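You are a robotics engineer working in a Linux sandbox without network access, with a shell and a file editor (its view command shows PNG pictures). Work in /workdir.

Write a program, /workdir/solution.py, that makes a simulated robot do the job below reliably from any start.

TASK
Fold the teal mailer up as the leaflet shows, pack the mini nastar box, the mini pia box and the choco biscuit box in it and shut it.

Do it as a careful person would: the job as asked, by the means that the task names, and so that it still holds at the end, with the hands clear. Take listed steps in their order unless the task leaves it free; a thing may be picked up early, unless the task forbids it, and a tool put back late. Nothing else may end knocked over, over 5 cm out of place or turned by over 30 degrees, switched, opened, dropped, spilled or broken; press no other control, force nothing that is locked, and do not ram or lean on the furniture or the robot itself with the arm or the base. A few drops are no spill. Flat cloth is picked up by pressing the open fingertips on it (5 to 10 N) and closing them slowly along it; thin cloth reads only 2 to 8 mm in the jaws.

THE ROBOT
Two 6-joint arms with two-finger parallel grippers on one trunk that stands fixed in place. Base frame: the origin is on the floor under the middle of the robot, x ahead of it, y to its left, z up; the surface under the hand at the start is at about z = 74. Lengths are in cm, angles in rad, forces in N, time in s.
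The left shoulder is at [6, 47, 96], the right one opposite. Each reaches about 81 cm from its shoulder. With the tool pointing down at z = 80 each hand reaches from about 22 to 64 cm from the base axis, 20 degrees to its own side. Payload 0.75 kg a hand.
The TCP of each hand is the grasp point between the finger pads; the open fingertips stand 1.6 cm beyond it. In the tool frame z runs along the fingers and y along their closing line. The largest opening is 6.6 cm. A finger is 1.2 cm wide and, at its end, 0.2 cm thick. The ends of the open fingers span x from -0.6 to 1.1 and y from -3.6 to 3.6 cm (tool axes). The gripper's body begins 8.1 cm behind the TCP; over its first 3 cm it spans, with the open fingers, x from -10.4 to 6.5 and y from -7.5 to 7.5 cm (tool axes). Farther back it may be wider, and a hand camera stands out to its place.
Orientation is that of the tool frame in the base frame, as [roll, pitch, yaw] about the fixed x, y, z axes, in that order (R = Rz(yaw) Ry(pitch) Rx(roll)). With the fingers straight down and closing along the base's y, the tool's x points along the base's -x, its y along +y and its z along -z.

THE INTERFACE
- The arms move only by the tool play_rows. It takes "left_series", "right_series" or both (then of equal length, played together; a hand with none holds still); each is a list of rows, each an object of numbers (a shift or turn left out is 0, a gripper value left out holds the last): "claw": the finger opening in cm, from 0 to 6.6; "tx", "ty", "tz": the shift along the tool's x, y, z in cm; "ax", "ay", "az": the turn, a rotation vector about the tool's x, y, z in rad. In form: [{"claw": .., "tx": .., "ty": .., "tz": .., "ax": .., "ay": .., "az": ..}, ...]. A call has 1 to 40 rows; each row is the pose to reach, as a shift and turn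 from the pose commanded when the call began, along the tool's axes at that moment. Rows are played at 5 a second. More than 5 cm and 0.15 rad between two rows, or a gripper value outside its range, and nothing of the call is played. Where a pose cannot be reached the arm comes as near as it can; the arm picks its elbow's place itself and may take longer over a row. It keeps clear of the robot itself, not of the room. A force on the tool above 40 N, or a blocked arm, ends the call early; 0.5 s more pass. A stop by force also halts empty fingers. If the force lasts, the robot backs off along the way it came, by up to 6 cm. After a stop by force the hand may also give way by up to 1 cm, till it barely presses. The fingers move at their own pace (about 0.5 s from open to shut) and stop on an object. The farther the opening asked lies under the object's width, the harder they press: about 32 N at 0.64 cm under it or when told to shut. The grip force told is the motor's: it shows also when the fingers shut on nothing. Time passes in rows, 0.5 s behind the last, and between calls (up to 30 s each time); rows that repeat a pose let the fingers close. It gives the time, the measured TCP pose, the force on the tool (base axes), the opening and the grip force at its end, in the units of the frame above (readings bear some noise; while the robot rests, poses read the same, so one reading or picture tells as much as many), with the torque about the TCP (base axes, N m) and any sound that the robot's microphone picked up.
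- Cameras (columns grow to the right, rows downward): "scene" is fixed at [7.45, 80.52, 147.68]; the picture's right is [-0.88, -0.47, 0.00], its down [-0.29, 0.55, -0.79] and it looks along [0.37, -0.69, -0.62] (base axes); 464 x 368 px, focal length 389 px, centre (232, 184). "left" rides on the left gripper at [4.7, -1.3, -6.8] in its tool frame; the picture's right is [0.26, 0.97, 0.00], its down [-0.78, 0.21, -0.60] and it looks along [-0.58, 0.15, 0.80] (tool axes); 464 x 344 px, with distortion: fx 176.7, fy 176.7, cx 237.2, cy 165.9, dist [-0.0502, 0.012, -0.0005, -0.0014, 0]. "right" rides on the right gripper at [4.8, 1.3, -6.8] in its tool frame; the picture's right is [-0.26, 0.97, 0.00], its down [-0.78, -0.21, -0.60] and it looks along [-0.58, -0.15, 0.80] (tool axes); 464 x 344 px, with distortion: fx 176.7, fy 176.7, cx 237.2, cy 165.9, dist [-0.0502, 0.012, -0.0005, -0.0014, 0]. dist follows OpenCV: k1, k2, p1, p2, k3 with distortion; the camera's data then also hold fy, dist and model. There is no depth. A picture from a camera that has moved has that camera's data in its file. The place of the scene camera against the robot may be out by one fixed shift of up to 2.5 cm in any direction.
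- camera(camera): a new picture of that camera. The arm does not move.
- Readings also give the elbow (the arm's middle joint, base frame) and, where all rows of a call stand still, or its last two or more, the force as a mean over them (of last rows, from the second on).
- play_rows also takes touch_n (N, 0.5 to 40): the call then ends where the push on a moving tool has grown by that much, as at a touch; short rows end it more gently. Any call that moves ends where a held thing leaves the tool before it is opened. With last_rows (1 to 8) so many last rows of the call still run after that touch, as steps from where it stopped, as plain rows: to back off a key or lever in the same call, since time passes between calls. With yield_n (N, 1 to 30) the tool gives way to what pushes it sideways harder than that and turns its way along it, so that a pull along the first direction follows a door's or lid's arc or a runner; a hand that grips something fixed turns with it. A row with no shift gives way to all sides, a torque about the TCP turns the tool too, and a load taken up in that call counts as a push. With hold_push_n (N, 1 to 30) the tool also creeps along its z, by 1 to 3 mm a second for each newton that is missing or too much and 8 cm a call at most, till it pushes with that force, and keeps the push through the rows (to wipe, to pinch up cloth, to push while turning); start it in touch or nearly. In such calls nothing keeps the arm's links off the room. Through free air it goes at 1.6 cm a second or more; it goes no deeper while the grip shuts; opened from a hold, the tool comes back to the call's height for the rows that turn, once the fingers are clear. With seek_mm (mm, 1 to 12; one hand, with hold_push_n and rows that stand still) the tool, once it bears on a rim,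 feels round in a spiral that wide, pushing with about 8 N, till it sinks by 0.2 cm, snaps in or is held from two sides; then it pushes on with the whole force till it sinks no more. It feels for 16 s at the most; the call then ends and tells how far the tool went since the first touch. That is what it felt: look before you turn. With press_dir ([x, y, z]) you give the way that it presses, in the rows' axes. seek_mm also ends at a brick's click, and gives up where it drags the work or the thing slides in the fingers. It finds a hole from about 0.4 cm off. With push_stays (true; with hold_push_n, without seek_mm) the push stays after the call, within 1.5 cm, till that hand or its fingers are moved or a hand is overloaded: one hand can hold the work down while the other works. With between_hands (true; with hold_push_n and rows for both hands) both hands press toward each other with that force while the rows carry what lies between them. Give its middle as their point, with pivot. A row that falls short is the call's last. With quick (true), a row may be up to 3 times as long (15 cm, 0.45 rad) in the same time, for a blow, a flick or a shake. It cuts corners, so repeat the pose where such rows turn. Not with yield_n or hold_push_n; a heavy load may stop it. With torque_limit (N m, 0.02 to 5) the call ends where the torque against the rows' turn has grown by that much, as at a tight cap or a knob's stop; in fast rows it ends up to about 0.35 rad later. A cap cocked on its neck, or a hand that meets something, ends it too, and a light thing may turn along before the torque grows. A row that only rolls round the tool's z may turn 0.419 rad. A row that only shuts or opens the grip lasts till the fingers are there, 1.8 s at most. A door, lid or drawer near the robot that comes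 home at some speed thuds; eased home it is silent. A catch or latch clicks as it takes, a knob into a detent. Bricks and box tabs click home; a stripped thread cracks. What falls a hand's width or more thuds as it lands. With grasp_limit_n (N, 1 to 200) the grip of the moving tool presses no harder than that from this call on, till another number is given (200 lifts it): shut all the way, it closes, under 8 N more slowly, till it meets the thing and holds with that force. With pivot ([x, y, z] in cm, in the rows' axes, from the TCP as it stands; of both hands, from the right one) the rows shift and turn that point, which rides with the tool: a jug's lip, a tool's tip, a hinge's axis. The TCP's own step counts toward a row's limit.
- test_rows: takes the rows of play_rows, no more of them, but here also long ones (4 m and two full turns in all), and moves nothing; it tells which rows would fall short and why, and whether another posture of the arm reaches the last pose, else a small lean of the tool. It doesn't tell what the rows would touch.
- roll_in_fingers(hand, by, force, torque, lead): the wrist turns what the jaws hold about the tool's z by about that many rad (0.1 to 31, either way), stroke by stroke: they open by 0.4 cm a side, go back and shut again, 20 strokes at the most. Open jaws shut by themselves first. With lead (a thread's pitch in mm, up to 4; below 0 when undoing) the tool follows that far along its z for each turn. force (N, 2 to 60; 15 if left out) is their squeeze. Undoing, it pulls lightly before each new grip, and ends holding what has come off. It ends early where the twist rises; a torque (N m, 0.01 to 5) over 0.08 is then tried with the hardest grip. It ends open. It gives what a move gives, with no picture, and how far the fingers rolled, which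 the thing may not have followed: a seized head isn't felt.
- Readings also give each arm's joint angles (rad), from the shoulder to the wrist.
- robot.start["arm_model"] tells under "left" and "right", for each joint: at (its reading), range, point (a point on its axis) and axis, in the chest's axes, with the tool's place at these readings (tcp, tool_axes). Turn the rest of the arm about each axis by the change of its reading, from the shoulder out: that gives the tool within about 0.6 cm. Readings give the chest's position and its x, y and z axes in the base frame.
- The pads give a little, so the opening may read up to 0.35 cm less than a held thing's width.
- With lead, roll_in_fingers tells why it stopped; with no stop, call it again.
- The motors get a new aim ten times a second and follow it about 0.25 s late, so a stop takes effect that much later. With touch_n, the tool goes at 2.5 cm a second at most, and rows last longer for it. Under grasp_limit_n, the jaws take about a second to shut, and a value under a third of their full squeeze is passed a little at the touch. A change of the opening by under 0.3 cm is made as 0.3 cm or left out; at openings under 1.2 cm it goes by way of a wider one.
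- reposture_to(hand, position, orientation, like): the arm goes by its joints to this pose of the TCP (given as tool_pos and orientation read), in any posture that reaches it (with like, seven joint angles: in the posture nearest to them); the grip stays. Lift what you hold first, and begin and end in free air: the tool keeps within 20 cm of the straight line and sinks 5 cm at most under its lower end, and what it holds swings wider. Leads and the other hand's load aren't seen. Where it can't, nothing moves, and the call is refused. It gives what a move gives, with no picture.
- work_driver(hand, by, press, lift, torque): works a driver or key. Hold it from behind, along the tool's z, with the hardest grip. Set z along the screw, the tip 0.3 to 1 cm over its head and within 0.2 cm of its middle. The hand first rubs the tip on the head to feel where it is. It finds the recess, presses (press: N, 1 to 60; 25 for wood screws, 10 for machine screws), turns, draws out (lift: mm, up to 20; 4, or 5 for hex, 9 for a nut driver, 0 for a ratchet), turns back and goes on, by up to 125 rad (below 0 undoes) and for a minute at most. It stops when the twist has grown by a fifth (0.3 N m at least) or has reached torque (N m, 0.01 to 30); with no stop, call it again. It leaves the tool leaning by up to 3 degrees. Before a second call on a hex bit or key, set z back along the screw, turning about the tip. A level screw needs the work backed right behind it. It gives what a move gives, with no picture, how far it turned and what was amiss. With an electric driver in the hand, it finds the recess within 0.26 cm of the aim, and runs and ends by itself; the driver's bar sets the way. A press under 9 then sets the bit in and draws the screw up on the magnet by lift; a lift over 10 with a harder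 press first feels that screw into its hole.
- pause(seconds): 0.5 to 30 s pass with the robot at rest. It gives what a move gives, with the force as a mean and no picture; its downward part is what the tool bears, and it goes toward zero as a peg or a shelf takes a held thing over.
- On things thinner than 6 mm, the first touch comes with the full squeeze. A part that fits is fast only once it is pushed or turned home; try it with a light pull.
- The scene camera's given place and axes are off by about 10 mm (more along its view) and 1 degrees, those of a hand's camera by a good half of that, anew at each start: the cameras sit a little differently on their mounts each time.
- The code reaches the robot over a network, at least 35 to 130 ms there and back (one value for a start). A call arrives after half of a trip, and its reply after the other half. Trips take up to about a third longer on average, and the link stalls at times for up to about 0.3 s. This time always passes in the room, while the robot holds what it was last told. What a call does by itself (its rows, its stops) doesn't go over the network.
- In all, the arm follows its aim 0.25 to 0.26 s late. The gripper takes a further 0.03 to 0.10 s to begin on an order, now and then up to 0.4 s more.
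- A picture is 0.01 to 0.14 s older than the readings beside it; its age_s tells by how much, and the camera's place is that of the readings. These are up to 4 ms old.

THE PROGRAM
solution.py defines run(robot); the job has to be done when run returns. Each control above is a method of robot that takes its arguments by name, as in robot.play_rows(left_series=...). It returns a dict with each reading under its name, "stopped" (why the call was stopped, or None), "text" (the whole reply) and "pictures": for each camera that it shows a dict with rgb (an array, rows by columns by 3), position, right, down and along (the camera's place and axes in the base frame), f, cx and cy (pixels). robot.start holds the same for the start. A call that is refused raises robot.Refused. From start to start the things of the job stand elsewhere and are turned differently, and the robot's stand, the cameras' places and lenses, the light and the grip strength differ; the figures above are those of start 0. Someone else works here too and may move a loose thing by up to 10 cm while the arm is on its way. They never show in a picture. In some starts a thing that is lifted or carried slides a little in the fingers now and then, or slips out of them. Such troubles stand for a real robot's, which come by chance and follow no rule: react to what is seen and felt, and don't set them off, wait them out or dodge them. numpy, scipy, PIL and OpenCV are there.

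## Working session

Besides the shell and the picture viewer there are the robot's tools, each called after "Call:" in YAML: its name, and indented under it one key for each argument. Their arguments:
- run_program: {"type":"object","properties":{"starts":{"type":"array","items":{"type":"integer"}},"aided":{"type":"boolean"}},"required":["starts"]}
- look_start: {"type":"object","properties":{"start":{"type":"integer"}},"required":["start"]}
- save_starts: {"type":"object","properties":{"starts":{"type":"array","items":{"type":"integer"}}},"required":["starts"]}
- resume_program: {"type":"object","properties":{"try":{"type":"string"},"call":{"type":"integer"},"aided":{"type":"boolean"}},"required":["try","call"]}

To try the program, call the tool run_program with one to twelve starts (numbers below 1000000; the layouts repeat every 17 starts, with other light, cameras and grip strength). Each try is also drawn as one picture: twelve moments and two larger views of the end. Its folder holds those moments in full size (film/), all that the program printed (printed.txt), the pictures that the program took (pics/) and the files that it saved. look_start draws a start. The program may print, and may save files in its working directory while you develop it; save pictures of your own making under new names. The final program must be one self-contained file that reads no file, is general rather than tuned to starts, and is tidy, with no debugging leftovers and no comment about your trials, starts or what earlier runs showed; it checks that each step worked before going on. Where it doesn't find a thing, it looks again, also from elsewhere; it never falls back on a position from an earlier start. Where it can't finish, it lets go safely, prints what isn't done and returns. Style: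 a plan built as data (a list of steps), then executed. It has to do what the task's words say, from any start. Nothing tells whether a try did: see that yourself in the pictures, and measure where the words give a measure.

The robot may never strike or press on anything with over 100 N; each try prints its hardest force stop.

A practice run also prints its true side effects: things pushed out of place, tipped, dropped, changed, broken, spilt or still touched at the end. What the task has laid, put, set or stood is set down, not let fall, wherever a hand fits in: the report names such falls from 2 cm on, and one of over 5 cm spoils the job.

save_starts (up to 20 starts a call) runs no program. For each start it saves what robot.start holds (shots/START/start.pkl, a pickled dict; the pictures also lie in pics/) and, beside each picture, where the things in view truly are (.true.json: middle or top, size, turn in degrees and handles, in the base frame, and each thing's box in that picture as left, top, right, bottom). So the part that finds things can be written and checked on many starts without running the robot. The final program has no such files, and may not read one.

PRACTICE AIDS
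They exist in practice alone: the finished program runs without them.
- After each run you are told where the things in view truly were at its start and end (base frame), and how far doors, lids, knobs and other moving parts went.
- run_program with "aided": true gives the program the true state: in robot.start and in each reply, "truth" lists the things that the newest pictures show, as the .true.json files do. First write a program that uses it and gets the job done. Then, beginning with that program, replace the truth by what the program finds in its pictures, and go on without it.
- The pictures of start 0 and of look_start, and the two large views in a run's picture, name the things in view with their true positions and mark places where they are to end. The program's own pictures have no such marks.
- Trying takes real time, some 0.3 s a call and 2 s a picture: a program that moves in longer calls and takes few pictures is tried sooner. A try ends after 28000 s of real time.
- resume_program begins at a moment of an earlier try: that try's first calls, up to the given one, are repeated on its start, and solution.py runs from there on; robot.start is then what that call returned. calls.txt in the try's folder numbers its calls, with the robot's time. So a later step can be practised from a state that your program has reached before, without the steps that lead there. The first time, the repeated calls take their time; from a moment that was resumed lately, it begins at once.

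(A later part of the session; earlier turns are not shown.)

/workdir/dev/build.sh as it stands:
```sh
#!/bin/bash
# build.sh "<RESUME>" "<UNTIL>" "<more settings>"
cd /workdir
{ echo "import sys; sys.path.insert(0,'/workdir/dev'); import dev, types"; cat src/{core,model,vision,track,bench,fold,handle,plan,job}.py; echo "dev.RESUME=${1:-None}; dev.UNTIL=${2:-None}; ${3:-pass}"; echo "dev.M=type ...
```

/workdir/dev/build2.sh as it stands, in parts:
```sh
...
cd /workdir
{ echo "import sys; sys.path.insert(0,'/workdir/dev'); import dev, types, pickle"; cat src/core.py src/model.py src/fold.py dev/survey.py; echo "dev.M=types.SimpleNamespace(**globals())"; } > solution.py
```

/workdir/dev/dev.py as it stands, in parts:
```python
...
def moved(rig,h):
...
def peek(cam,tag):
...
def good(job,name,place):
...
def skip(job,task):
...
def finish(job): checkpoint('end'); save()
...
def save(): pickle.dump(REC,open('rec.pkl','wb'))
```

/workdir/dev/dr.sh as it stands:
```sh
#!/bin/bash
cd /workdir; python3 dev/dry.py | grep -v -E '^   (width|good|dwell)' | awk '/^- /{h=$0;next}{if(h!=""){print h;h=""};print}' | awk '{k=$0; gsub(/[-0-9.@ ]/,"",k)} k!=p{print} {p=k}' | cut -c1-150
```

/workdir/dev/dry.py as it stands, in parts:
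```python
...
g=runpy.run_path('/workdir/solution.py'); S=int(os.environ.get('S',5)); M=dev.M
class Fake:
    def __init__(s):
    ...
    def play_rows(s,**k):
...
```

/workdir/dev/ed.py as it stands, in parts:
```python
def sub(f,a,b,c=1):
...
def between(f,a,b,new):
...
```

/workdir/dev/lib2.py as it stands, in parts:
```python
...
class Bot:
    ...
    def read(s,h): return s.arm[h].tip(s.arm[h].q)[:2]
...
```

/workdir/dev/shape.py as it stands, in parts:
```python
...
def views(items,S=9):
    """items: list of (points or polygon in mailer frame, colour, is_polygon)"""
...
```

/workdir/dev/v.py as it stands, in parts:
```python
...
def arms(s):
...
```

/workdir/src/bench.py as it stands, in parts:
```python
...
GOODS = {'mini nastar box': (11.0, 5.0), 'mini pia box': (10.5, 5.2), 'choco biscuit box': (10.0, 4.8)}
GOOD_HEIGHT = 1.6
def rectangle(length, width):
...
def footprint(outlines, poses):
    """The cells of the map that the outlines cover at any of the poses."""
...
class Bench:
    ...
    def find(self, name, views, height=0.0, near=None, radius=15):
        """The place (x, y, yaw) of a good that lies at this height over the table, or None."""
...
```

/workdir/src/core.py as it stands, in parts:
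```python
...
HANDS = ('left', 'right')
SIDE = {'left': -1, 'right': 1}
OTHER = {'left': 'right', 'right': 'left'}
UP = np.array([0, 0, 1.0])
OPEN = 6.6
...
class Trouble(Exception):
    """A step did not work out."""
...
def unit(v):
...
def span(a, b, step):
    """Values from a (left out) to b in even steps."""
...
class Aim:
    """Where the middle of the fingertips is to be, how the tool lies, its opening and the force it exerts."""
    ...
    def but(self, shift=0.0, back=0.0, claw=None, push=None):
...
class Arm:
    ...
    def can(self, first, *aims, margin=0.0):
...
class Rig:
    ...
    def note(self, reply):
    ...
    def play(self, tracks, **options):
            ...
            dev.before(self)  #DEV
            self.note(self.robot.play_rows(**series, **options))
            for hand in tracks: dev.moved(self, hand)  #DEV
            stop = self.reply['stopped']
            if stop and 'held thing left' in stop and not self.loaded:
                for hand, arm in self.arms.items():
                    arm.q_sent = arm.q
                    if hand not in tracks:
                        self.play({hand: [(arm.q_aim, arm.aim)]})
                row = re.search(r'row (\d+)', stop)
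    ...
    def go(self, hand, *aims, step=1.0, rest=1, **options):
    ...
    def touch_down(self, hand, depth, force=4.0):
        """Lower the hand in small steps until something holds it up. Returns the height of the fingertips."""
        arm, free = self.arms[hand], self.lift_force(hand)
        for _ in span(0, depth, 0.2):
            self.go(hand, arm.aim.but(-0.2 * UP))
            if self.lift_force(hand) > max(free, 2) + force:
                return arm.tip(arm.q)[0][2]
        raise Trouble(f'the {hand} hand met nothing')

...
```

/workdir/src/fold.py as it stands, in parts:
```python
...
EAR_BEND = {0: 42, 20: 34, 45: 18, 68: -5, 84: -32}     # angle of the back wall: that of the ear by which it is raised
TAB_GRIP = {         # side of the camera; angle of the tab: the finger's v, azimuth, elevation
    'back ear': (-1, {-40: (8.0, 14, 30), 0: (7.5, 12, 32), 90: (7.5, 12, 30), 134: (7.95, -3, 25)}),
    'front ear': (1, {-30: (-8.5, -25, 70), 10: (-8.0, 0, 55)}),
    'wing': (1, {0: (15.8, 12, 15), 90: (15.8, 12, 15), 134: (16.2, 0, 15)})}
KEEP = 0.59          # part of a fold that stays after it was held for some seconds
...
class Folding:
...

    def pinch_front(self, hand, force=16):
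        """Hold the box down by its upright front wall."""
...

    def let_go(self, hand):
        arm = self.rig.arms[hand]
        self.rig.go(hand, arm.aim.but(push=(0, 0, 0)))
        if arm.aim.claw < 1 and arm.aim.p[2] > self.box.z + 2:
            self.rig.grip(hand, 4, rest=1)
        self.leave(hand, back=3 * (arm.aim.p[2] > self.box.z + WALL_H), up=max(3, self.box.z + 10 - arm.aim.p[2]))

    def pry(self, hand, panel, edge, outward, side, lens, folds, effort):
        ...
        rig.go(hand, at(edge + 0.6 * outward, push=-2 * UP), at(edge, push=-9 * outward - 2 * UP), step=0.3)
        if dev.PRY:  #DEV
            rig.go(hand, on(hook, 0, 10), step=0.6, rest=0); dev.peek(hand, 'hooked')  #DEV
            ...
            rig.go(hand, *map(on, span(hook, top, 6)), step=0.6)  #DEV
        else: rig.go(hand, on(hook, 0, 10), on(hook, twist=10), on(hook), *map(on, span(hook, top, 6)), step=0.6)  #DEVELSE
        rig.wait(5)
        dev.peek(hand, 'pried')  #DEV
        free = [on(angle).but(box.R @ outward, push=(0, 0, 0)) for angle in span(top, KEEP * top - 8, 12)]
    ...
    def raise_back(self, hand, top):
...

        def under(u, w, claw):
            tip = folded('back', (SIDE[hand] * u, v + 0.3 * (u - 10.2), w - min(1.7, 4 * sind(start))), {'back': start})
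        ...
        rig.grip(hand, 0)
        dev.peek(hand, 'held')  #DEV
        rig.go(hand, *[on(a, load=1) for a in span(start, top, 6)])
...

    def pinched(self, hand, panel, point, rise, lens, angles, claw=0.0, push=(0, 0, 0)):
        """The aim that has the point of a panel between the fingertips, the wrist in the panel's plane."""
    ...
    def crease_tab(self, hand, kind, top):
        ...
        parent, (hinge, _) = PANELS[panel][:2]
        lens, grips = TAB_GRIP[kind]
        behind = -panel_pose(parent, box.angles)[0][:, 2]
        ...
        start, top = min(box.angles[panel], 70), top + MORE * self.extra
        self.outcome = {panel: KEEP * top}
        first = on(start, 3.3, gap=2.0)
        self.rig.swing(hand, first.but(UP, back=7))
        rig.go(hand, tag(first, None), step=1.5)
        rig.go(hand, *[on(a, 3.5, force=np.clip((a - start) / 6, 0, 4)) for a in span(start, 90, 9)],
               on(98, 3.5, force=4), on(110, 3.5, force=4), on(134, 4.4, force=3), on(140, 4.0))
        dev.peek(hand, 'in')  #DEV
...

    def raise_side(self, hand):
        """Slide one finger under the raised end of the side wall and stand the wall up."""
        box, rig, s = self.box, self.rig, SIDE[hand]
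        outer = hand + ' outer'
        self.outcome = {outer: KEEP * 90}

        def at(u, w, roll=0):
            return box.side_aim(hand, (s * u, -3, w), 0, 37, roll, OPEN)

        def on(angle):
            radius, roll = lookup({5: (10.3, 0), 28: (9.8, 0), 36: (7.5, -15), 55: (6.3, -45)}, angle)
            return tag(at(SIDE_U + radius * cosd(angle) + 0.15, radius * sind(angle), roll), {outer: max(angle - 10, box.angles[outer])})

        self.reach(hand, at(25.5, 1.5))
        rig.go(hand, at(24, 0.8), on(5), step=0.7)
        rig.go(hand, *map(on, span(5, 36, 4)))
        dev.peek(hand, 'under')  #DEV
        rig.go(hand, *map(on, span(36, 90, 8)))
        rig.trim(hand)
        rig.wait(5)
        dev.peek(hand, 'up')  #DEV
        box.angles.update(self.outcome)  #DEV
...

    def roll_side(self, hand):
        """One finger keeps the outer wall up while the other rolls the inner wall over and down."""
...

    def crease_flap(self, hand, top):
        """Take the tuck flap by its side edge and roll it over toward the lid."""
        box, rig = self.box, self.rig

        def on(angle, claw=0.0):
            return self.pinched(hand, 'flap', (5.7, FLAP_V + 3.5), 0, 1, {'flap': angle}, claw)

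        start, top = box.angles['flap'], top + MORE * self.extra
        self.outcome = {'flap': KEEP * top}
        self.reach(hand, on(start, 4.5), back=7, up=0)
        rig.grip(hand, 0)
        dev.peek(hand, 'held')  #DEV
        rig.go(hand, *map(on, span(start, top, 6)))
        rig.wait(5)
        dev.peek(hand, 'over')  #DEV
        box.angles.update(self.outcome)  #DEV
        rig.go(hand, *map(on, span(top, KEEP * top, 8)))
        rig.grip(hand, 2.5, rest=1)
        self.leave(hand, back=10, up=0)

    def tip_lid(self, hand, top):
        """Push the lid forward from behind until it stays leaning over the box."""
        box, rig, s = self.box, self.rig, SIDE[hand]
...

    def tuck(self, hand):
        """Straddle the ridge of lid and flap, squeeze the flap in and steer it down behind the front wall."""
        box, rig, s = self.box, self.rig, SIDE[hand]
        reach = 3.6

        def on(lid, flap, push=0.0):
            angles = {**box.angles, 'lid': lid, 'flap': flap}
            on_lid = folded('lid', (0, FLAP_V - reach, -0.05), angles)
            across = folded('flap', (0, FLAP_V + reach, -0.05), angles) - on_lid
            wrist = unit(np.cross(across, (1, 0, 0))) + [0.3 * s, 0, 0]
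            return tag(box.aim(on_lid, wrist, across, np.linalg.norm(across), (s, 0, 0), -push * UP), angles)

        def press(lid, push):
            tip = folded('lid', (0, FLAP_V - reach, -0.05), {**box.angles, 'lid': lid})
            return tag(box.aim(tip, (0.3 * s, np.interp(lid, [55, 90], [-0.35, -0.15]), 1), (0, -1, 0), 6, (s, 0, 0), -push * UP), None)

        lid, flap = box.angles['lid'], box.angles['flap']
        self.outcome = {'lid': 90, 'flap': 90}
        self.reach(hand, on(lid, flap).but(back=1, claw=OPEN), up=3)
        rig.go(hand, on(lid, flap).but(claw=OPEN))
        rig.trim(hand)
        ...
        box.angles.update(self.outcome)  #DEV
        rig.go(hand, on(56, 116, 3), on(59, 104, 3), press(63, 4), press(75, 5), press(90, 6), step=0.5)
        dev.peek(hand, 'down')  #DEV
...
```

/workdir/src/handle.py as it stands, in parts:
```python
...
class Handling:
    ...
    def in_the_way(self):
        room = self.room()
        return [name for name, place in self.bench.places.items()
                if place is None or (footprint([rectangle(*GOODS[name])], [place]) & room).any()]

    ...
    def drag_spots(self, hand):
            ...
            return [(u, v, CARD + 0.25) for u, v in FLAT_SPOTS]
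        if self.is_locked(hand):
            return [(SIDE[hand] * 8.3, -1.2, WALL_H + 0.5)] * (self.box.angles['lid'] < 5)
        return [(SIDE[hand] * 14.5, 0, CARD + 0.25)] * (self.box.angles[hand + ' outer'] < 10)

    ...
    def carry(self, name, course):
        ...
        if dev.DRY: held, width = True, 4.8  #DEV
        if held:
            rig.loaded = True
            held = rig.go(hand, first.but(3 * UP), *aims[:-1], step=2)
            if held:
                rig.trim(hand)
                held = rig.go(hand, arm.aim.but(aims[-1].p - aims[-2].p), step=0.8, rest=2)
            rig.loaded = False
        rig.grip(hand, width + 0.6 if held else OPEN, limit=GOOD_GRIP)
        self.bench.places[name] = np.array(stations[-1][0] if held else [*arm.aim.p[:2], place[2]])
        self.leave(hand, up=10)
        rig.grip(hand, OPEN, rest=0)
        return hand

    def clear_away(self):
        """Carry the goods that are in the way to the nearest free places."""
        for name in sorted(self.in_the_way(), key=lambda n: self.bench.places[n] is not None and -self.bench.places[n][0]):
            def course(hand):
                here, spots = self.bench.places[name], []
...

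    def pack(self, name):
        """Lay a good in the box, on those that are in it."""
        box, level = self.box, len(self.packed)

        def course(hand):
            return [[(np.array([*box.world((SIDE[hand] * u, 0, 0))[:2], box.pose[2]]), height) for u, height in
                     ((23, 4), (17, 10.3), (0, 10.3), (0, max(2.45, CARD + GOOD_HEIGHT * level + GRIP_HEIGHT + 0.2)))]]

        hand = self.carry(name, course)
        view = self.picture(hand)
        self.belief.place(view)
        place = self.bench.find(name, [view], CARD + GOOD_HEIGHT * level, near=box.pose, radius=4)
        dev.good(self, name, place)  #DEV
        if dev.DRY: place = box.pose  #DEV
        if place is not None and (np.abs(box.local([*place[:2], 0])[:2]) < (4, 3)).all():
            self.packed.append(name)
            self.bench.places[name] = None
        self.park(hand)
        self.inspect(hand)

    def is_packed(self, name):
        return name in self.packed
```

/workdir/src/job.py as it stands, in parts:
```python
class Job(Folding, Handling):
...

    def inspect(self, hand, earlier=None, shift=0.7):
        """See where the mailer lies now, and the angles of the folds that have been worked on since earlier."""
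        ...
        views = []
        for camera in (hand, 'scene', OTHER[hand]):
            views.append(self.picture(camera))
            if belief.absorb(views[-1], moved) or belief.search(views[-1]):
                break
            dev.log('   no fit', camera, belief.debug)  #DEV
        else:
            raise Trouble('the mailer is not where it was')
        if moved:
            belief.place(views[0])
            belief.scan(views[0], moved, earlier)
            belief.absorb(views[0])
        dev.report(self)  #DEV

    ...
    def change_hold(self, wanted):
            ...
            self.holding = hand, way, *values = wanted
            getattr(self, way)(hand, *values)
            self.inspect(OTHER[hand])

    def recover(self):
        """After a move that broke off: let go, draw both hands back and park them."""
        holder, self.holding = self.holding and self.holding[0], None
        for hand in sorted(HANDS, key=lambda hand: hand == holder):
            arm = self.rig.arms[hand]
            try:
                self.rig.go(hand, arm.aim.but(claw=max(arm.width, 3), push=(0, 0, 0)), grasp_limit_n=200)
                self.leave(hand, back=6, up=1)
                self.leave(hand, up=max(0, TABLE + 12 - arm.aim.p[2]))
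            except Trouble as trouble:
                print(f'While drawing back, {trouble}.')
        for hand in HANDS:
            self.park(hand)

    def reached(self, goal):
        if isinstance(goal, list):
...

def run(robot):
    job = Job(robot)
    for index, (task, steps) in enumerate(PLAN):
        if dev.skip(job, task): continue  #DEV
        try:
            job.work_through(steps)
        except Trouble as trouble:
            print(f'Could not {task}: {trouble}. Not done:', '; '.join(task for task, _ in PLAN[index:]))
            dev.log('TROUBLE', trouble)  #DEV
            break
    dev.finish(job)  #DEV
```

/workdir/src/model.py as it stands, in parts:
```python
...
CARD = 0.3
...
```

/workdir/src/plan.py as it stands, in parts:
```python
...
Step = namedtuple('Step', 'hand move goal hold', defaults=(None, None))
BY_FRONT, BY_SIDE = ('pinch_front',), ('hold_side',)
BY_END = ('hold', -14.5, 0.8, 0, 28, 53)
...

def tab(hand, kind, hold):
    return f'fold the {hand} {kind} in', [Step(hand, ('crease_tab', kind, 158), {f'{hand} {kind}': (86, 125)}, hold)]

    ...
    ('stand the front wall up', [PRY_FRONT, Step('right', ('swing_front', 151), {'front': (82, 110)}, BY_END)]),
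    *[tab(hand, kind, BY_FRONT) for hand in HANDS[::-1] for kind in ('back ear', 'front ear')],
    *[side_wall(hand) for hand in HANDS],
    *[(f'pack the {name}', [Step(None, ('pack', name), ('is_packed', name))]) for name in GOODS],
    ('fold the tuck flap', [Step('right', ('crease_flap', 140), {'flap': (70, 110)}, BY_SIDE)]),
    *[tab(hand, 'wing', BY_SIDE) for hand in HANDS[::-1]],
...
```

```bash
cd /workdir; cp -r src bak/src_049; cat dev/ed.py; cat > /tmp/e.py <<'P'
exec(open('dev/ed.py').read())
between('fold',"        def under(u, w, claw):","        dev.peek(hand, 'held')","""        self.scoop(hand, ear, (12.86, v + 0.6), on(start))
""")
sub('fold',"    def pinched(self, hand, panel",'''    def scoop(self, hand, panel, edge, aim):
        """Slip one finger under the raised edge of a panel and shut the fingers on it at the aim."""
        box, s = self.box, SIDE[hand]
        above, out = aim.R[:, 1] * np.sign(aim.R[2, 1]), box.R @ [s, 0, 0]
        tip = box.world(folded(panel, (s * edge[0], edge[1], 0), box.angles)) + 1.7 * aim.R[:, 2] - 0.8 * above
        under = Aim([*tip[:2], max(tip[2], box.z + 0.7)] + 2.5 * above, aim.R, 5)
        self.reach(hand, under.but(3 * out + 0.9 * UP))
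        self.rig.go(hand, under.but(2.4 * out), under, aim.but(claw=1.5), step=0.6)
        dev.peek(hand, 'under')  #DEV
        self.rig.grip(hand, 0)

    def pinched(self, hand, panel''')
between('fold',"    def raise_side(self, hand):","    def roll_side(self, hand):",'''    def raise_side(self, hand):
        """Take the side wall by its raised end and stand it up."""
        box, rig, v = self.box, self.rig, -2.5
        outer, top, inner = (f'{hand} {part}' for part in ('outer', 'top', 'inner'))
        start, first = box.angles[outer], box.angles[top] + box.angles[inner]
        self.outcome = {outer: KEEP * 90, top: 5, inner: 18}

        def on(wall):
            bend = np.interp(wall, [start, start + 20, 90], [max(first, 42 - start), 30, 12])
            return self.pinched(hand, inner, (END_U - 1.8, v), 0, -1, {outer: wall, top: bend / 4, inner: bend * 3 / 4})

        self.scoop(hand, inner, (END_U, v), on(start))
        rig.go(hand, *map(on, span(start, 91, 6)))
        rig.wait(5)
        dev.peek(hand, 'up')  #DEV
        box.angles.update(self.outcome)  #DEV
        rig.go(hand, *map(on, span(91, KEEP * 90, 8)))
        rig.grip(hand, 3.5, rest=1)
        self.leave(hand, back=4, up=0)

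''')
sub('fold',"""TAB_GRIP = {         # side of the camera; angle of the tab: the finger's v, azimuth, elevation
    'back ear': (-1, {-40: (8.0, 14, 30), 0: (7.5, 12, 32), 90: (7.5, 12, 30), 134: (7.95, -3, 25)}),
    'front ear': (1, {-30: (-8.5, -25, 70), 10: (-8.0, 0, 55)}),
    'wing': (1, {0: (15.8, 12, 15), 90: (15.8, 12, 15), 134: (16.2, 0, 15)})}""",
"""TAB_GRIP = {         # side of the camera; the finger's distance from the hinge; angle of the tab: its v, azimuth, elevation
    'back ear': (-1, 3.5, {-40: (8.0, 14, 30), 0: (7.5, 12, 32), 90: (7.5, 12, 30), 134: (7.95, -3, 25)}),
    'front ear': (1, 3.5, {-30: (-8.5, -25, 70), 10: (-8.0, 0, 55)}),
    'wing': (1, 5.0, {0: (16.2, 12, 15), 90: (16.4, 12, 15), 134: (16.4, 0, 15)})}""")
sub('fold',"lens, grips = TAB_GRIP[kind]","lens, lever, grips = TAB_GRIP[kind]")
sub('fold',"""        self.outcome = {panel: KEEP * top}
        first = on(start, 3.3, gap=2.0)""","""        self.outcome = {panel: KEEP * top, **({'lid': box.angles['lid'] + 4} if parent == 'lid' else {})}
        first = on(start, min(lever - 0.2, 4), gap=2.0)""")
sub('fold',"""        rig.go(hand, *[on(a, 3.5, force=np.clip((a - start) / 6, 0, 4)) for a in span(start, 90, 9)],
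               on(98, 3.5, force=4), on(110, 3.5, force=4), on(134, 4.4, force=3), on(140, 4.0))""",
"""        levers = [min(lever, 4), lever]
        rig.go(hand, *[on(a, np.interp(a, [10, 50], levers), force=np.clip((a - start) / 6, 0, 4)) for a in span(start, 90, 9)],
               on(98, lever, force=4), on(110, lever, force=4), on(134, max(lever, 4.4), force=3), on(140, lever / 2 + 2.25))""")
# crease_flap also opens the lid
between('fold',"    def crease_flap(self, hand, top):","    def tip_lid(self, hand, top):",'''    def crease_flap(self, hand, top):
        """Take the tuck flap by its side edge, raise the lid by it if that leans far over, and roll it toward the lid."""
        box, rig = self.box, self.rig

        def on(lid, flap, claw=0.0):
            return self.pinched(hand, 'flap', (5.7, FLAP_V + 3.5), 0, 1, {'lid': lid, 'flap': flap}, claw)

        first, start, top = box.angles['lid'], box.angles['flap'], top + MORE * self.extra
        lid, rest = min(first, -15), min(first, 15)
        self.outcome = {'lid': rest, 'flap': KEEP * top}
        self.reach(hand, on(first, start, 4.5), back=7, up=0)
        rig.grip(hand, 0)
        dev.peek(hand, 'held')  #DEV
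        rig.go(hand, *[on(a, start) for a in span(first, lid, 5)], *[on(lid, a) for a in span(start, top, 6)])
        rig.wait(5)
        dev.peek(hand, 'over')  #DEV
        box.angles.update(self.outcome)  #DEV
        rig.go(hand, *[on(lid, a) for a in span(top, KEEP * top, 8)], *[on(a, KEEP * top) for a in span(lid, rest, 5)])
        rig.grip(hand, 2.5, rest=1)
        self.leave(hand, back=10, up=0)

''')
between('fold',"    def tuck(self, hand):","        rig.go(hand, on(lid, flap).but(claw=OPEN))",'''    def tuck(self, hand):
        """Straddle the ridge of lid and flap, squeeze the flap in and steer it down behind the front wall."""
        box, rig, s = self.box, self.rig, SIDE[hand]
        reach, lid, flap = 3.6, box.angles['lid'], box.angles['flap']

        def on(lid, flap, push=0.0):
            angles = {**box.angles, 'lid': lid, 'flap': flap}
            on_lid = folded('lid', (s, FLAP_V - reach, -0.05), angles)
            across = folded('flap', (s, FLAP_V + reach, -0.05), angles) - on_lid
            wrist = unit(np.cross(across, (1, 0, 0))) + [lean * s, 0, 0]
            return tag(box.aim(on_lid, wrist, across, np.linalg.norm(across), (s, 0, 0), -push * UP), angles)

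        for lean in (0.3, 0.4, 0.5, 0.65, 0.8):
            if rig.arms[hand].can(on(lid, flap).but(3 * UP, back=1), on(lid, flap)):
                break
        dev.log('   lean', lean)  #DEV
        self.outcome = {'lid': 90, 'flap': 90}
        self.reach(hand, on(lid, flap).but(back=1, claw=OPEN), up=3)
''')
between('fold',"        rig.go(hand, on(56, 116, 3)","ZZZ_END",'''        rig.go(hand, on(56, 116, 3), on(59, 104, 3), self.on_lid(hand, 63, 4), step=0.5)
        self.lower_lid(hand, 63)

    def on_lid(self, hand, angle, push):
        s = SIDE[hand]
        tip = folded('lid', (s, FLAP_V - 3.6, -0.05), {**self.box.angles, 'lid': angle})
        return self.box.aim(tip, (0.3 * s, np.interp(angle, [55, 90], [-0.35, -0.15]), 1), (0, -1, 0), 6, (s, 0, 0), -push * UP)

    def lower_lid(self, hand, start):
        self.rig.go(hand, *[self.on_lid(hand, a, 6) for a in span(min(start, 89), 90, 14)], step=0.5)
        dev.peek(hand, 'down')  #DEV
        self.rig.go(hand, self.on_lid(hand, 90, 18), rest=4)
        dev.peek(hand, 'pressed')  #DEV
        self.rig.wait(4)
        self.leave(hand, up=8)

    def press_lid(self, hand):
        """Press the lid home, its flap being in the box."""
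        start = self.box.angles['lid']
        self.outcome = {'lid': 90, 'flap': 90}
        self.reach(hand, self.on_lid(hand, start, 0).but(UP), up=4)
        self.lower_lid(hand, start)
''') if False else None
s=open('src/fold.py').read(); i=s.index("        rig.go(hand, on(56, 116, 3)")
open('src/fold.py','w').write(s[:i]+'''        rig.go(hand, on(56, 116, 3), on(59, 104, 3), self.on_lid(hand, 63, 4), step=0.5)
        self.lower_lid(hand, 63)

    def on_lid(self, hand, angle, push):
        s = SIDE[hand]
        tip = folded('lid', (s, FLAP_V - 3.6, -0.05), {**self.box.angles, 'lid': angle})
        return self.box.aim(tip, (0.3 * s, np.interp(angle, [55, 90], [-0.35, -0.15]), 1), (0, -1, 0), 6, (s, 0, 0), -push * UP)

    def lower_lid(self, hand, start):
        self.rig.go(hand, *[self.on_lid(hand, a, 6) for a in span(min(start, 89), 90, 14)], step=0.5)
        dev.peek(hand, 'down')  #DEV
        self.rig.go(hand, self.on_lid(hand, 90, 18), rest=4)
        dev.peek(hand, 'pressed')  #DEV
        self.rig.wait(4)
        self.leave(hand, up=8)

    def press_lid(self, hand):
        """Press the lid home, its flap being in the box."""
        start = self.box.angles['lid']
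        self.outcome = {'lid': 90, 'flap': 90}
        self.reach(hand, self.on_lid(hand, start, 0).but(UP), up=4)
        self.lower_lid(hand, start)
''')
between('fold',"        if dev.PRY:  #DEV","        rig.wait(5)\n        dev.peek(hand, 'pried')","        rig.go(hand, on(hook, 0, 10), on(hook, twist=10), on(hook), *map(on, span(hook, top, 6)), step=0.6)\n")
sub('handle',"""        if self.is_locked(hand):
            return [(SIDE[hand] * 8.3, -1.2, WALL_H + 0.5)] * (self.box.angles['lid'] < 5)
        return [(SIDE[hand] * 14.5, 0, CARD + 0.25)] * (self.box.angles[hand + ' outer'] < 10)""",
"""        if self.is_locked(hand):
            return [(SIDE[hand] * 8.3, -1.2, WALL_H + 0.5)] if self.box.angles['lid'] < 5 else []
        return [(SIDE[hand] * 14.5, 0, CARD + 0.25)] if self.box.angles[hand + ' outer'] < 10 else []""")
sub('core',"""            if self.lift_force(hand) > max(free, 2) + force:
                return arm.tip(arm.q)[0][2]""","""            if self.lift_force(hand) > max(free, 2) + force or arm.tip(arm.q)[0][2] - arm.aim.p[2] > max(lag, 0) + 0.16:
                return""")
sub('core',"""until something holds it up. Returns the height of the fingertips.\"\"\"
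        arm, free = self.arms[hand], self.lift_force(hand)
""","""until something holds it up.\"\"\"
        arm, free = self.arms[hand], self.lift_force(hand)
        lag = arm.tip(arm.q)[0][2] - arm.aim.p[2]
""")
sub('plan',"""def tab(hand, kind, hold):
    return f'fold the {hand} {kind} in', [Step(hand, ('crease_tab', kind, 158), {f'{hand} {kind}': (86, 125)}, hold)]""",
"""def tab(hand, kind, least):
    return f'fold the {hand} {kind} in', [Step(hand, ('crease_tab', kind, 158), {f'{hand} {kind}': (least, 125)}, BY_FRONT)]""")
sub('plan',"tab(hand, kind, BY_FRONT) for","tab(hand, kind, 86) for")
between('plan',"    ('fold the tuck flap'","\n]","""    ('fold the tuck flap', [Step('right', ('crease_flap', 140), {'flap': (70, 110)}, BY_FRONT)]),
    *[tab(hand, 'wing', 92) for hand in HANDS[::-1]],
    ('shut the lid', [
        Step('right', ('crease_flap', 140), {'flap': (70, 110), 'lid': (-60, 38)}, BY_SIDE),
        Step('right', ('tip_lid', 58), {'flap': (70, 110), 'lid': (12, 38)}, BY_SIDE),
        Step('right', ('tuck',), {'flap': (85, 130), 'lid': (60, 100)}),
        Step('right', ('press_lid',), {'lid': (87, 100)})]),""")
P
python3 /tmp/e.py; tail -22 src/plan.py
```

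```text
def sub(f,a,b,c=1):
    s=open(f).read(); assert a in s,(f,a); open(f,'w').write(s.replace(a,b) if c==0 else s.replace(a,b,c))
def between(f,a,b,new):
    s=open(f).read(); i=s.index(a); j=s.index(b,i) if b else len(s); open(f,'w').write(s[:i]+new+s[j:])
    ('find the things', [Step(None, ('survey',))]),
    ('make room', [MAKE_ROOM]),
    ('lay the blank square', [DRAG]),
    ('measure the blank', [Step(None, ('calibrate',))]),
    ('keep the room free', [MAKE_ROOM]),
    ('raise the front wall', [PRY_FRONT]),
    ('stand the back wall up', [
        Step('right', ('pry', 'right back ear', (12.86, 8.6), (1, 0), (0, -1), 1, {'right back ear': 48}, 2.5),
             [{'right back ear': (15, 70)}, {'back': (15, 110)}], ('hold', -3, 8.3, 5, 25, 52, 90, OPEN, (5, 0))),
        Step('right', ('raise_back', 84), {'back': (34, 110), 'right back ear': (-70, 11)},
             ('hold', -4.5, -1.7, 0, 22, 80, 180, 0)),
        Step('right', ('crease_back', 156, -68), {'back': (82, 110)}, BY_END)]),
    ('stand the front wall up', [PRY_FRONT, Step('right', ('swing_front', 151), {'front': (82, 110)}, BY_END)]),
    *[tab(hand, kind, BY_FRONT) for hand in HANDS[::-1] for kind in ('back ear', 'front ear')],
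    *[side_wall(hand) for hand in HANDS],
    *[(f'pack the {name}', [Step(None, ('pack', name), ('is_packed', name))]) for name in GOODS],
    ('fold the tuck flap', [Step('right', ('crease_flap', 140), {'flap': (70, 110)}, BY_SIDE)]),
    *[tab(hand, 'wing', BY_SIDE) for hand in HANDS[::-1]],
    ('shut the lid', [
        Step('right', ('tip_lid', 58), {'lid': (12, 100)}, BY_SIDE),
        Step('right', ('tuck',), {'lid': (85, 100)})]),
]Traceback (most recent call last):
  File "/tmp/e.py", line 2, in <module>
    between('fold',"        def under(u, w, claw):","        dev.peek(hand, 'held')","""        self.scoop(hand, ear, (12.86, v + 0.6), on(start))
    ~~~~~~~^^^^^^^^^^^^^^^^^^^^^^^^^^^^^^^^^^^^^^^^^^^^^^^^^^^^^^^^^^^^^^^^^^^^^^^^^^^^^^^^^^^^^^^^^^^^^^^^^^^^^^^^^^^^^^^^^^^^^^^^^^^^^^^^^^^^^^^
    """)
    ^^^^
  File "<string>", line 4, in between
FileNotFoundError: [Errno 2] No such file or directory: 'fold'
```

```bash
cd /workdir; cat > dev/ed.py <<'P'
def _p(f): return f if '.' in f else f'/workdir/src/{f}.py'
def sub(f,a,b,c=1):
    f=_p(f); s=open(f).read(); assert a in s,(f,a); open(f,'w').write(s.replace(a,b) if c==0 else s.replace(a,b,c))
def between(f,a,b,new):
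    f=_p(f); s=open(f).read(); i=s.index(a); j=s.index(b,i) if b else len(s); open(f,'w').write(s[:i]+new+s[j:])
P
python3 /tmp/e.py; tail -12 src/plan.py
```

```text
    ('stand the front wall up', [PRY_FRONT, Step('right', ('swing_front', 151), {'front': (82, 110)}, BY_END)]),
    *[tab(hand, kind, 86) for hand in HANDS[::-1] for kind in ('back ear', 'front ear')],
    *[side_wall(hand) for hand in HANDS],
    *[(f'pack the {name}', [Step(None, ('pack', name), ('is_packed', name))]) for name in GOODS],
    ('fold the tuck flap', [Step('right', ('crease_flap', 140), {'flap': (70, 110)}, BY_FRONT)]),
    *[tab(hand, 'wing', 92) for hand in HANDS[::-1]],
    ('shut the lid', [
        Step('right', ('crease_flap', 140), {'flap': (70, 110), 'lid': (-60, 38)}, BY_SIDE),
        Step('right', ('tip_lid', 58), {'flap': (70, 110), 'lid': (12, 38)}, BY_SIDE),
        Step('right', ('tuck',), {'flap': (85, 130), 'lid': (60, 100)}),
        Step('right', ('press_lid',), {'lid': (87, 100)})]),
]
```

```bash
cd /workdir; cat > /tmp/e.py <<'P'
exec(open('dev/ed.py').read())
sub('plan',"Step('right', ('tuck',), {'flap': (85, 130), 'lid': (60, 100)}),","Step('right', ('tuck',), [{'flap': (85, 140), 'lid': (62, 100)}, {'flap': (98, 140), 'lid': (46, 100)}]),")
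sub('core',"""            self.note(self.robot.play_rows(**series, **options))
            for hand in tracks: dev.moved(self, hand)  #DEV
            stop = self.reply['stopped']
""","""            try:
                self.note(self.robot.play_rows(**series, **options))
                stop = self.reply['stopped']
            except self.robot.Refused as refusal:
                stop = str(refusal)
                dev.log('   REFUSED', stop)  #DEV
            for hand in tracks: dev.moved(self, hand)  #DEV
""")
between('job',"def run(robot):",None,'''def run(robot):
    job = Job(robot)
    for index, (task, steps) in enumerate(PLAN):
        if dev.skip(job, task): continue  #DEV
        try:
            job.work_through(steps)
        except Trouble as trouble:
            print(f'Could not {task}: {trouble}. Not done:', '; '.join(task for task, _ in PLAN[index:]))
            dev.log('TROUBLE', trouble)  #DEV
            job.recover()
            break
        except Exception: dev.save(); raise  #DEV
    else:
        print('The mailer is folded, packed and shut.')
    dev.finish(job)  #DEV
''')
between('job',"    def recover(self):","    def reached(self",'''    def recover(self):
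        """After a move that broke off: let go, draw both hands back and park them."""
        holder, self.holding = self.holding and self.holding[0], None
        for hand in sorted(HANDS, key=lambda hand: hand == holder):
            arm = self.rig.arms[hand]
            for move in (lambda: self.rig.go(hand, arm.aim.but(claw=max(arm.width, 3), push=(0, 0, 0)), grasp_limit_n=200),
                         lambda: self.leave(hand, back=6, up=1),
                         lambda: self.leave(hand, up=max(0, TABLE + 14 - arm.aim.p[2])),
                         lambda: self.park(hand)):
                try:
                    move()
                except Trouble as trouble:
                    print(f'While drawing back, {trouble}.')

''')
sub('job',"""        for camera in (hand, 'scene', OTHER[hand]):
            views.append(self.picture(camera))
            if belief.absorb(views[-1], moved) or belief.search(views[-1]):
                break
            dev.log('   no fit', camera, belief.debug)  #DEV
        else:
            raise Trouble('the mailer is not where it was')
        if moved:
            belief.place(views[0])
            belief.scan(views[0], moved, earlier)
            belief.absorb(views[0])
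""","""        for view in self.outlooks(hand):
            views.append(view)
            if belief.absorb(view, moved) or belief.search(view):
                break
            dev.log('   no fit', view.hand, belief.debug)  #DEV
        else:
            raise Trouble('the mailer was not found again')
        if moved:
            view = views[0] if len(views) <= 3 else views[-1]
            belief.place(view)
            belief.scan(view, moved, earlier)
            belief.absorb(view)
""")
sub('job',"    def inspect(self, hand",'''    def outlooks(self, hand):
        """Pictures for finding the mailer: from where the hands are, then from above with both hands free."""
        yield from map(self.picture, (hand, 'scene', OTHER[hand]))
        self.recover()
        for hand in HANDS:
            self.retire(hand)
            yield self.picture(hand)
        yield self.picture('scene')
        for hand in HANDS:
            self.park(hand)
            yield self.picture(hand)

    def inspect(self, hand''')
sub('job',"""            getattr(self, way)(hand, *values)
            self.inspect(OTHER[hand])
""","""            before = self.box.pose.copy()
            getattr(self, way)(hand, *values)
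            self.inspect(OTHER[hand])
            if not self.holding or np.hypot(*(self.box.pose - before)[:2]) > 2.5:
                raise Trouble('the mailer has got away from the holding hand')
""")
between('handle',"        if held:\n            rig.loaded = True","        rig.grip(hand, width + 0.6 if held",'''        try:
            rig.loaded = True
            held = held and rig.go(hand, first.but(3 * UP), *aims[:-1], step=2)
            if held:
                rig.trim(hand)
                held = rig.go(hand, arm.aim.but(aims[-1].p - aims[-2].p), step=0.8, rest=2)
        except Trouble:
            high = max(aim.p[2] for aim in aims) * UP
            rig.go(hand, *[aim.but(high - aim.p * UP, claw=0) for aim in (arm.aim, first)], first)
            raise
        finally:
            rig.loaded = False
''')
between('handle',"    def pack(self, name):","    def is_packed",'''    def pack(self, name):
        """Lay a good in the box, on those that are in it."""
        box, level = self.box, CARD + GOOD_HEIGHT * len(self.packed)

        def course(hand):
            return [[(np.array([*box.world((SIDE[hand] * u, 0, 0))[:2], box.pose[2]]), height) for u, height in
                     ((23, 4), (17, 10.3), (0, 10.3), (0, max(2.45, level + GRIP_HEIGHT + 0.2)))]]

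        if self.extra and self.look_inside('right', name, level):
            return
        hand = self.carry(name, course)
        self.look_inside(hand, name, level)

    def look_inside(self, hand, name, level):
        """Look into the box from above, and note the good as packed if it lies there."""
        box = self.box
        self.rig.swing(hand, box.side_aim(hand, (SIDE[hand] * 2, -1, 13), 0, 84, 90, OPEN, centred=True))
        view = self.picture(hand)
        self.belief.absorb(view)
        place = self.bench.find(name, [view], level, near=box.pose, radius=4)
        dev.good(self, name, place)  #DEV
        if dev.DRY: place = box.pose  #DEV
        if place is not None and (np.abs(box.local([*place[:2], 0])[:2]) < (5, 3.5)).all():
            self.packed.append(name)
            self.bench.places[name] = None
        self.park(hand)
        self.inspect(hand)
        return name in self.packed

''')
sub('handle',"""        return [name for name, place in self.bench.places.items()
                if place is None or (footprint([rectangle(*GOODS[name])], [place]) & room).any()]""",
"""        return [name for name, place in self.bench.places.items()
                if place is None or (footprint([rectangle(*GOODS[name])], [place]) & room).any()]""")
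between('handle',"        for name in sorted(self.in_the_way(), key","            def course(hand):","""        for name in GOODS:
            if self.bench.places[name] is None:
                self.retire(self.locate(name))
        for name in sorted(self.in_the_way(), key=lambda name: -self.bench.places[name][0]):
""")
P
python3 /tmp/e.py; sed -i 's/^class Fake:/class Fake:\n    Refused=KeyboardInterrupt/' dev/dry.py; dev/build.sh None None "dev.PEEK=True"; dev/dr.sh
```

```text
The mailer is folded, packed and shut.
- None survey 
workplace [ 37.3  -1.  -90. ]
- None clear_away 
   carry right [ 61.8 -10.9  20. ] -24 (array([ 58., -28.,  90.]), 0.95) 180
   carry left [ 28.4   35.69 104.  ] 0 (array([28., 36.,  0.]), 0.95) 180
- None drag 
   drag {'left': (-13, 0, 0.55), 'right': (20, 0, 0.55)} 11 [ 37.3  -1.  -90. ]
- left roll_side 
   CLOSE l [-8.5 -0.4  1.8] 6 body-left inner:0.1@0
- right roll_side 
   CLOSE r [ 8.5 -0.4  1.8] 6 body-right inner:0.0@0
- None pack mini nastar box 
   carry left [ 28.  36. 180.] 0 (array([ 37.3,  -1. , -90. ]), 2.45) 0
   CLOSE l [0.  0.  2.5] 12 body-lid:0.2@10
- None pack mini pia box 
   carry right [ 34. -40. 120.] 0 (array([ 37.3,  -1. , -90. ]), 2.95) 180
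   CLOSE r [0. 0. 3.] 12 body-lid:0.4@10
- None pack choco biscuit box 
   carry right [ 58. -28.  90.] 0 (array([ 37.3,  -1. , -90. ]), 4.55) 180
- left crease_tab wing 158 
   CLOSE r [ 3.5 -5.   5.1] 5 body-right wing:0.2@4
- right tip_lid 58 
   CLOSE r [ 3.5 -5.   5.1] 7 body-right wing:0.2@0
- right tuck 
   lean 0.3
 dry time 1120.0999999999985
```

```bash
cd /workdir; cat > /tmp/e.py <<'P'
exec(open('dev/ed.py').read())
between('fold',"    def pinch_front(self","    def let_go(self",'''    def pinch(self, hand, aim, back, up, force=16):
        self.reach(hand, aim, back, up)
        self.rig.grip(hand, 0)
        self.rig.go(hand, aim.but(claw=0, push=-UP * force))

    def pinch_front(self, hand):
        """Hold the box down by its upright front wall."""
        point = folded('front', (SIDE[hand] * 3.5, -9.9, CARD / 2), self.box.angles)
        self.pinch(hand, self.box.side_aim(hand, point, 0, 55, 90, 4, centred=True), 0, 6)

    def pinch_side(self, hand):
        """Hold the box down by a finished side wall, leaning away from the lid."""
        aim = self.box.aim((SIDE[hand] * 8.45, -1.7, 5.7), heading(-90, 60), (1, 0, 0), 4, (0, 1, 0), centred=True)
        self.pinch(hand, aim, 6, 0)

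''')
sub('fold',"""        if arm.aim.claw < 1 and arm.aim.p[2] > self.box.z + 2:
            self.rig.grip(hand, 4, rest=1)
        self.leave(hand, back=3 * (arm.aim.p[2] > self.box.z + WALL_H), up=max(3, self.box.z + 10 - arm.aim.p[2]))""",
"""        height = arm.aim.p[2] - self.box.z
        if arm.aim.claw < 1 and height > 2:
            self.rig.grip(hand, 4, rest=1)
        if self.locked >= {'left inner', 'right inner'}:
            self.leave(hand, back=5, up=2)
        else:
            self.leave(hand, up=10 - height)""")
sub('plan',"BY_FRONT, BY_SIDE = ('pinch_front',), ('hold_side',)","BY_FRONT, BY_SIDE, ON_SIDE = ('pinch_front',), ('pinch_side',), ('hold_side',)")
sub('plan',"def tab(hand, kind, least):","def tab(hand, kind, least, hold):")
sub('plan',"(least, 125)}, BY_FRONT)","(least, 125)}, hold)")
sub('plan',"tab(hand, kind, 86)","tab(hand, kind, 86, BY_FRONT)")
sub('plan',"tab(hand, 'wing', 92)","tab(hand, 'wing', 92, BY_SIDE)")
sub('plan',"{'flap': (70, 110)}, BY_FRONT)","{'flap': (70, 110)}, BY_SIDE)")
sub('plan',"(-60, 38)}, BY_SIDE)","(-60, 38)}, ON_SIDE)")
sub('plan',"(12, 38)}, BY_SIDE)","(12, 38)}, ON_SIDE)")
P
python3 /tmp/e.py; dev/build.sh None None "dev.PEEK=True"; TH=1.2 dev/dr.sh | sed -n '/pack choco/,$p';  W=37.3,-6,-100 TH=1.2 dev/dr.sh | sed -n '/pack choco/,$p'
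```

```text
- None pack choco biscuit box 
   carry right [ 58. -28.  90.] 0 (array([ 37.3,  -1. , -90. ]), 4.55) 180
   CLOSE r [0.  0.  4.5] 4 fing-back:1.1@0 fing-lid:1.1@0
- right crease_flap 140 
   CLOSE l [-8.4 -1.7  5.7] 5 fing-front:0.9@4
   CLOSE l [-8.4 -1.7  5.7] 4 fing-front:0.9@0 fing-left outer:0.8@0 fing-left top:0.8@0
   CLOSE r [ 5.7 12.1 18. ] 6 other-left front ear:0.8@0 other-left outer:0.5@0 other-left top:0.5@0 other-left inner:0.5@0
   CLOSE r [ 5.7  6.7 14.3] 25 other-left front ear:0.8@0 other-left outer:0.5@0 other-left top:0.5@0 other-left inner:0.5@0 fing-right wing:0.6@22
- right crease_tab wing 158 
   CLOSE r [ 4.4  5.8 11.8] 17 other-left front ear:0.8@0 other-left outer:0.5@0 other-left top:0.5@0 other-left inner:0.5@0 fing-lid:0.6@16 fing-righ
   CLOSE r [ 4.8  6.6 11.3] 4 fing-lid:0.8@0 other-left front ear:0.8@0 other-left outer:0.5@0 other-left top:0.5@0 other-left inner:0.5@0 fing-right 
   CLOSE r [ 8.7  5.8 11.4] 9 other-left front ear:0.8@0 other-left outer:0.5@0 other-left top:0.5@0 other-left inner:0.5@0 fing-right wing:1.1@0
- left crease_tab wing 158 
   CLOSE l [-8.4 -1.7  5.7] 7 fing-front:0.9@0 fing-left outer:0.8@0 fing-left top:0.8@0
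   CLOSE l [-8.4 -1.7  5.7] 2 fing-front:0.9@0
   CLOSE r [ 8.4 -1.7  5.7] 5 fing-front:0.9@4
   CLOSE r [ 8.4 -1.7  5.7] 4 fing-front:0.9@0 fing-right front ear:1.2@0 fing-right outer:0.9@0 fing-right top:0.8@0 fing-right inner:0.8@0
   CLOSE l [-4.4  5.5 11.9] 17 fing-left wing:0.9@16 other-right front ear:0.8@0 other-right outer:0.6@0 other-right top:0.6@0 other-right inner:0.5@0
   CLOSE l [-4.8  6.3 11.4] 4 fing-lid:0.7@0 fing-left wing:1.0@0 other-right front ear:0.8@0 other-right outer:0.6@0 other-right top:0.6@0 other-righ
   CLOSE l [-8.7  5.5 11.5] 9 fing-lid:1.1@0 other-right front ear:0.8@0 other-right outer:0.6@0 other-right top:0.6@0 other-right inner:0.5@0
- right tip_lid 58 
   CLOSE r [ 8.4 -1.7  5.7] 7 fing-front:0.9@0 fing-right front ear:1.2@0 fing-right outer:0.9@0 fing-right top:0.8@0 fing-right inner:0.8@0
   CLOSE r [ 8.4 -1.7  5.7] 2 fing-front:0.9@0
- right tuck 
   lean 0.3
 dry time 1130.6999999999987
- None pack choco biscuit box 
   carry right [ 60. -36.   0.] 0 (array([  37.3,   -6. , -100. ]), 4.55) 0
   CLOSE r [-0.  -0.   4.5] 4 fing-back:1.1@0 fing-lid:1.0@0
- right crease_flap 140 
   CLOSE l [-8.4 -1.7  5.7] 5 fing-front:0.9@4
   CLOSE l [-8.4 -1.7  5.7] 4 fing-front:0.9@0 fing-left outer:0.8@0 fing-left top:0.8@0
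   CLOSE r [ 5.7 12.1 18. ] 6 other-left front ear:0.8@0 other-left outer:0.5@0 other-left top:0.5@0 other-left inner:0.5@0
   CLOSE r [ 5.7  6.7 14.3] 25 other-left front ear:0.8@0 other-left outer:0.5@0 other-left top:0.5@0 other-left inner:0.5@0 fing-right wing:0.6@22
- right crease_tab wing 158 
   CLOSE r [ 4.4  5.8 11.8] 17 other-left front ear:0.8@0 other-left outer:0.5@0 other-left top:0.5@0 other-left inner:0.5@0 fing-lid:0.6@16 fing-righ
   CLOSE r [ 4.8  6.6 11.3] 4 fing-lid:0.8@0 other-left front ear:0.8@0 other-left outer:0.5@0 other-left top:0.5@0 other-left inner:0.5@0 fing-right 
   CLOSE r [ 8.7  5.8 11.4] 9 other-left front ear:0.8@0 other-left outer:0.5@0 other-left top:0.5@0 other-left inner:0.5@0 fing-right wing:1.1@0
- left crease_tab wing 158 
   CLOSE l [-8.4 -1.7  5.7] 7 fing-front:0.9@0 fing-left outer:0.8@0 fing-left top:0.8@0
   CLOSE l [-8.4 -1.7  5.7] 2 fing-front:0.9@0
   CLOSE r [ 8.4 -1.7  5.7] 5 fing-front:0.9@4
   CLOSE r [ 8.4 -1.7  5.7] 4 fing-front:0.9@0 fing-right front ear:1.2@0 fing-right outer:0.9@0 fing-right top:0.8@0 fing-right inner:0.8@0
   CLOSE l [-4.4  5.5 11.9] 17 fing-left wing:0.9@16 other-right front ear:0.8@0 other-right outer:0.6@0 other-right top:0.6@0 other-right inner:0.5@0
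   CLOSE l [-4.8  6.3 11.4] 4 fing-lid:0.7@0 fing-left wing:1.0@0 other-right front ear:0.8@0 other-right outer:0.6@0 other-right top:0.6@0 other-righ
   CLOSE l [-8.7  5.5 11.5] 9 fing-lid:1.1@0 other-right front ear:0.8@0 other-right outer:0.6@0 other-right top:0.6@0 other-right inner:0.5@0
- right tip_lid 58 
   CLOSE r [ 8.4 -1.7  5.7] 7 fing-front:0.9@0 fing-right front ear:1.2@0 fing-right outer:0.9@0 fing-right top:0.8@0 fing-right inner:0.8@0
   CLOSE r [ 8.4 -1.7  5.7] 2 fing-front:0.9@0
- right tuck 
   lean 0.3
 dry time 1148.699999999999
```

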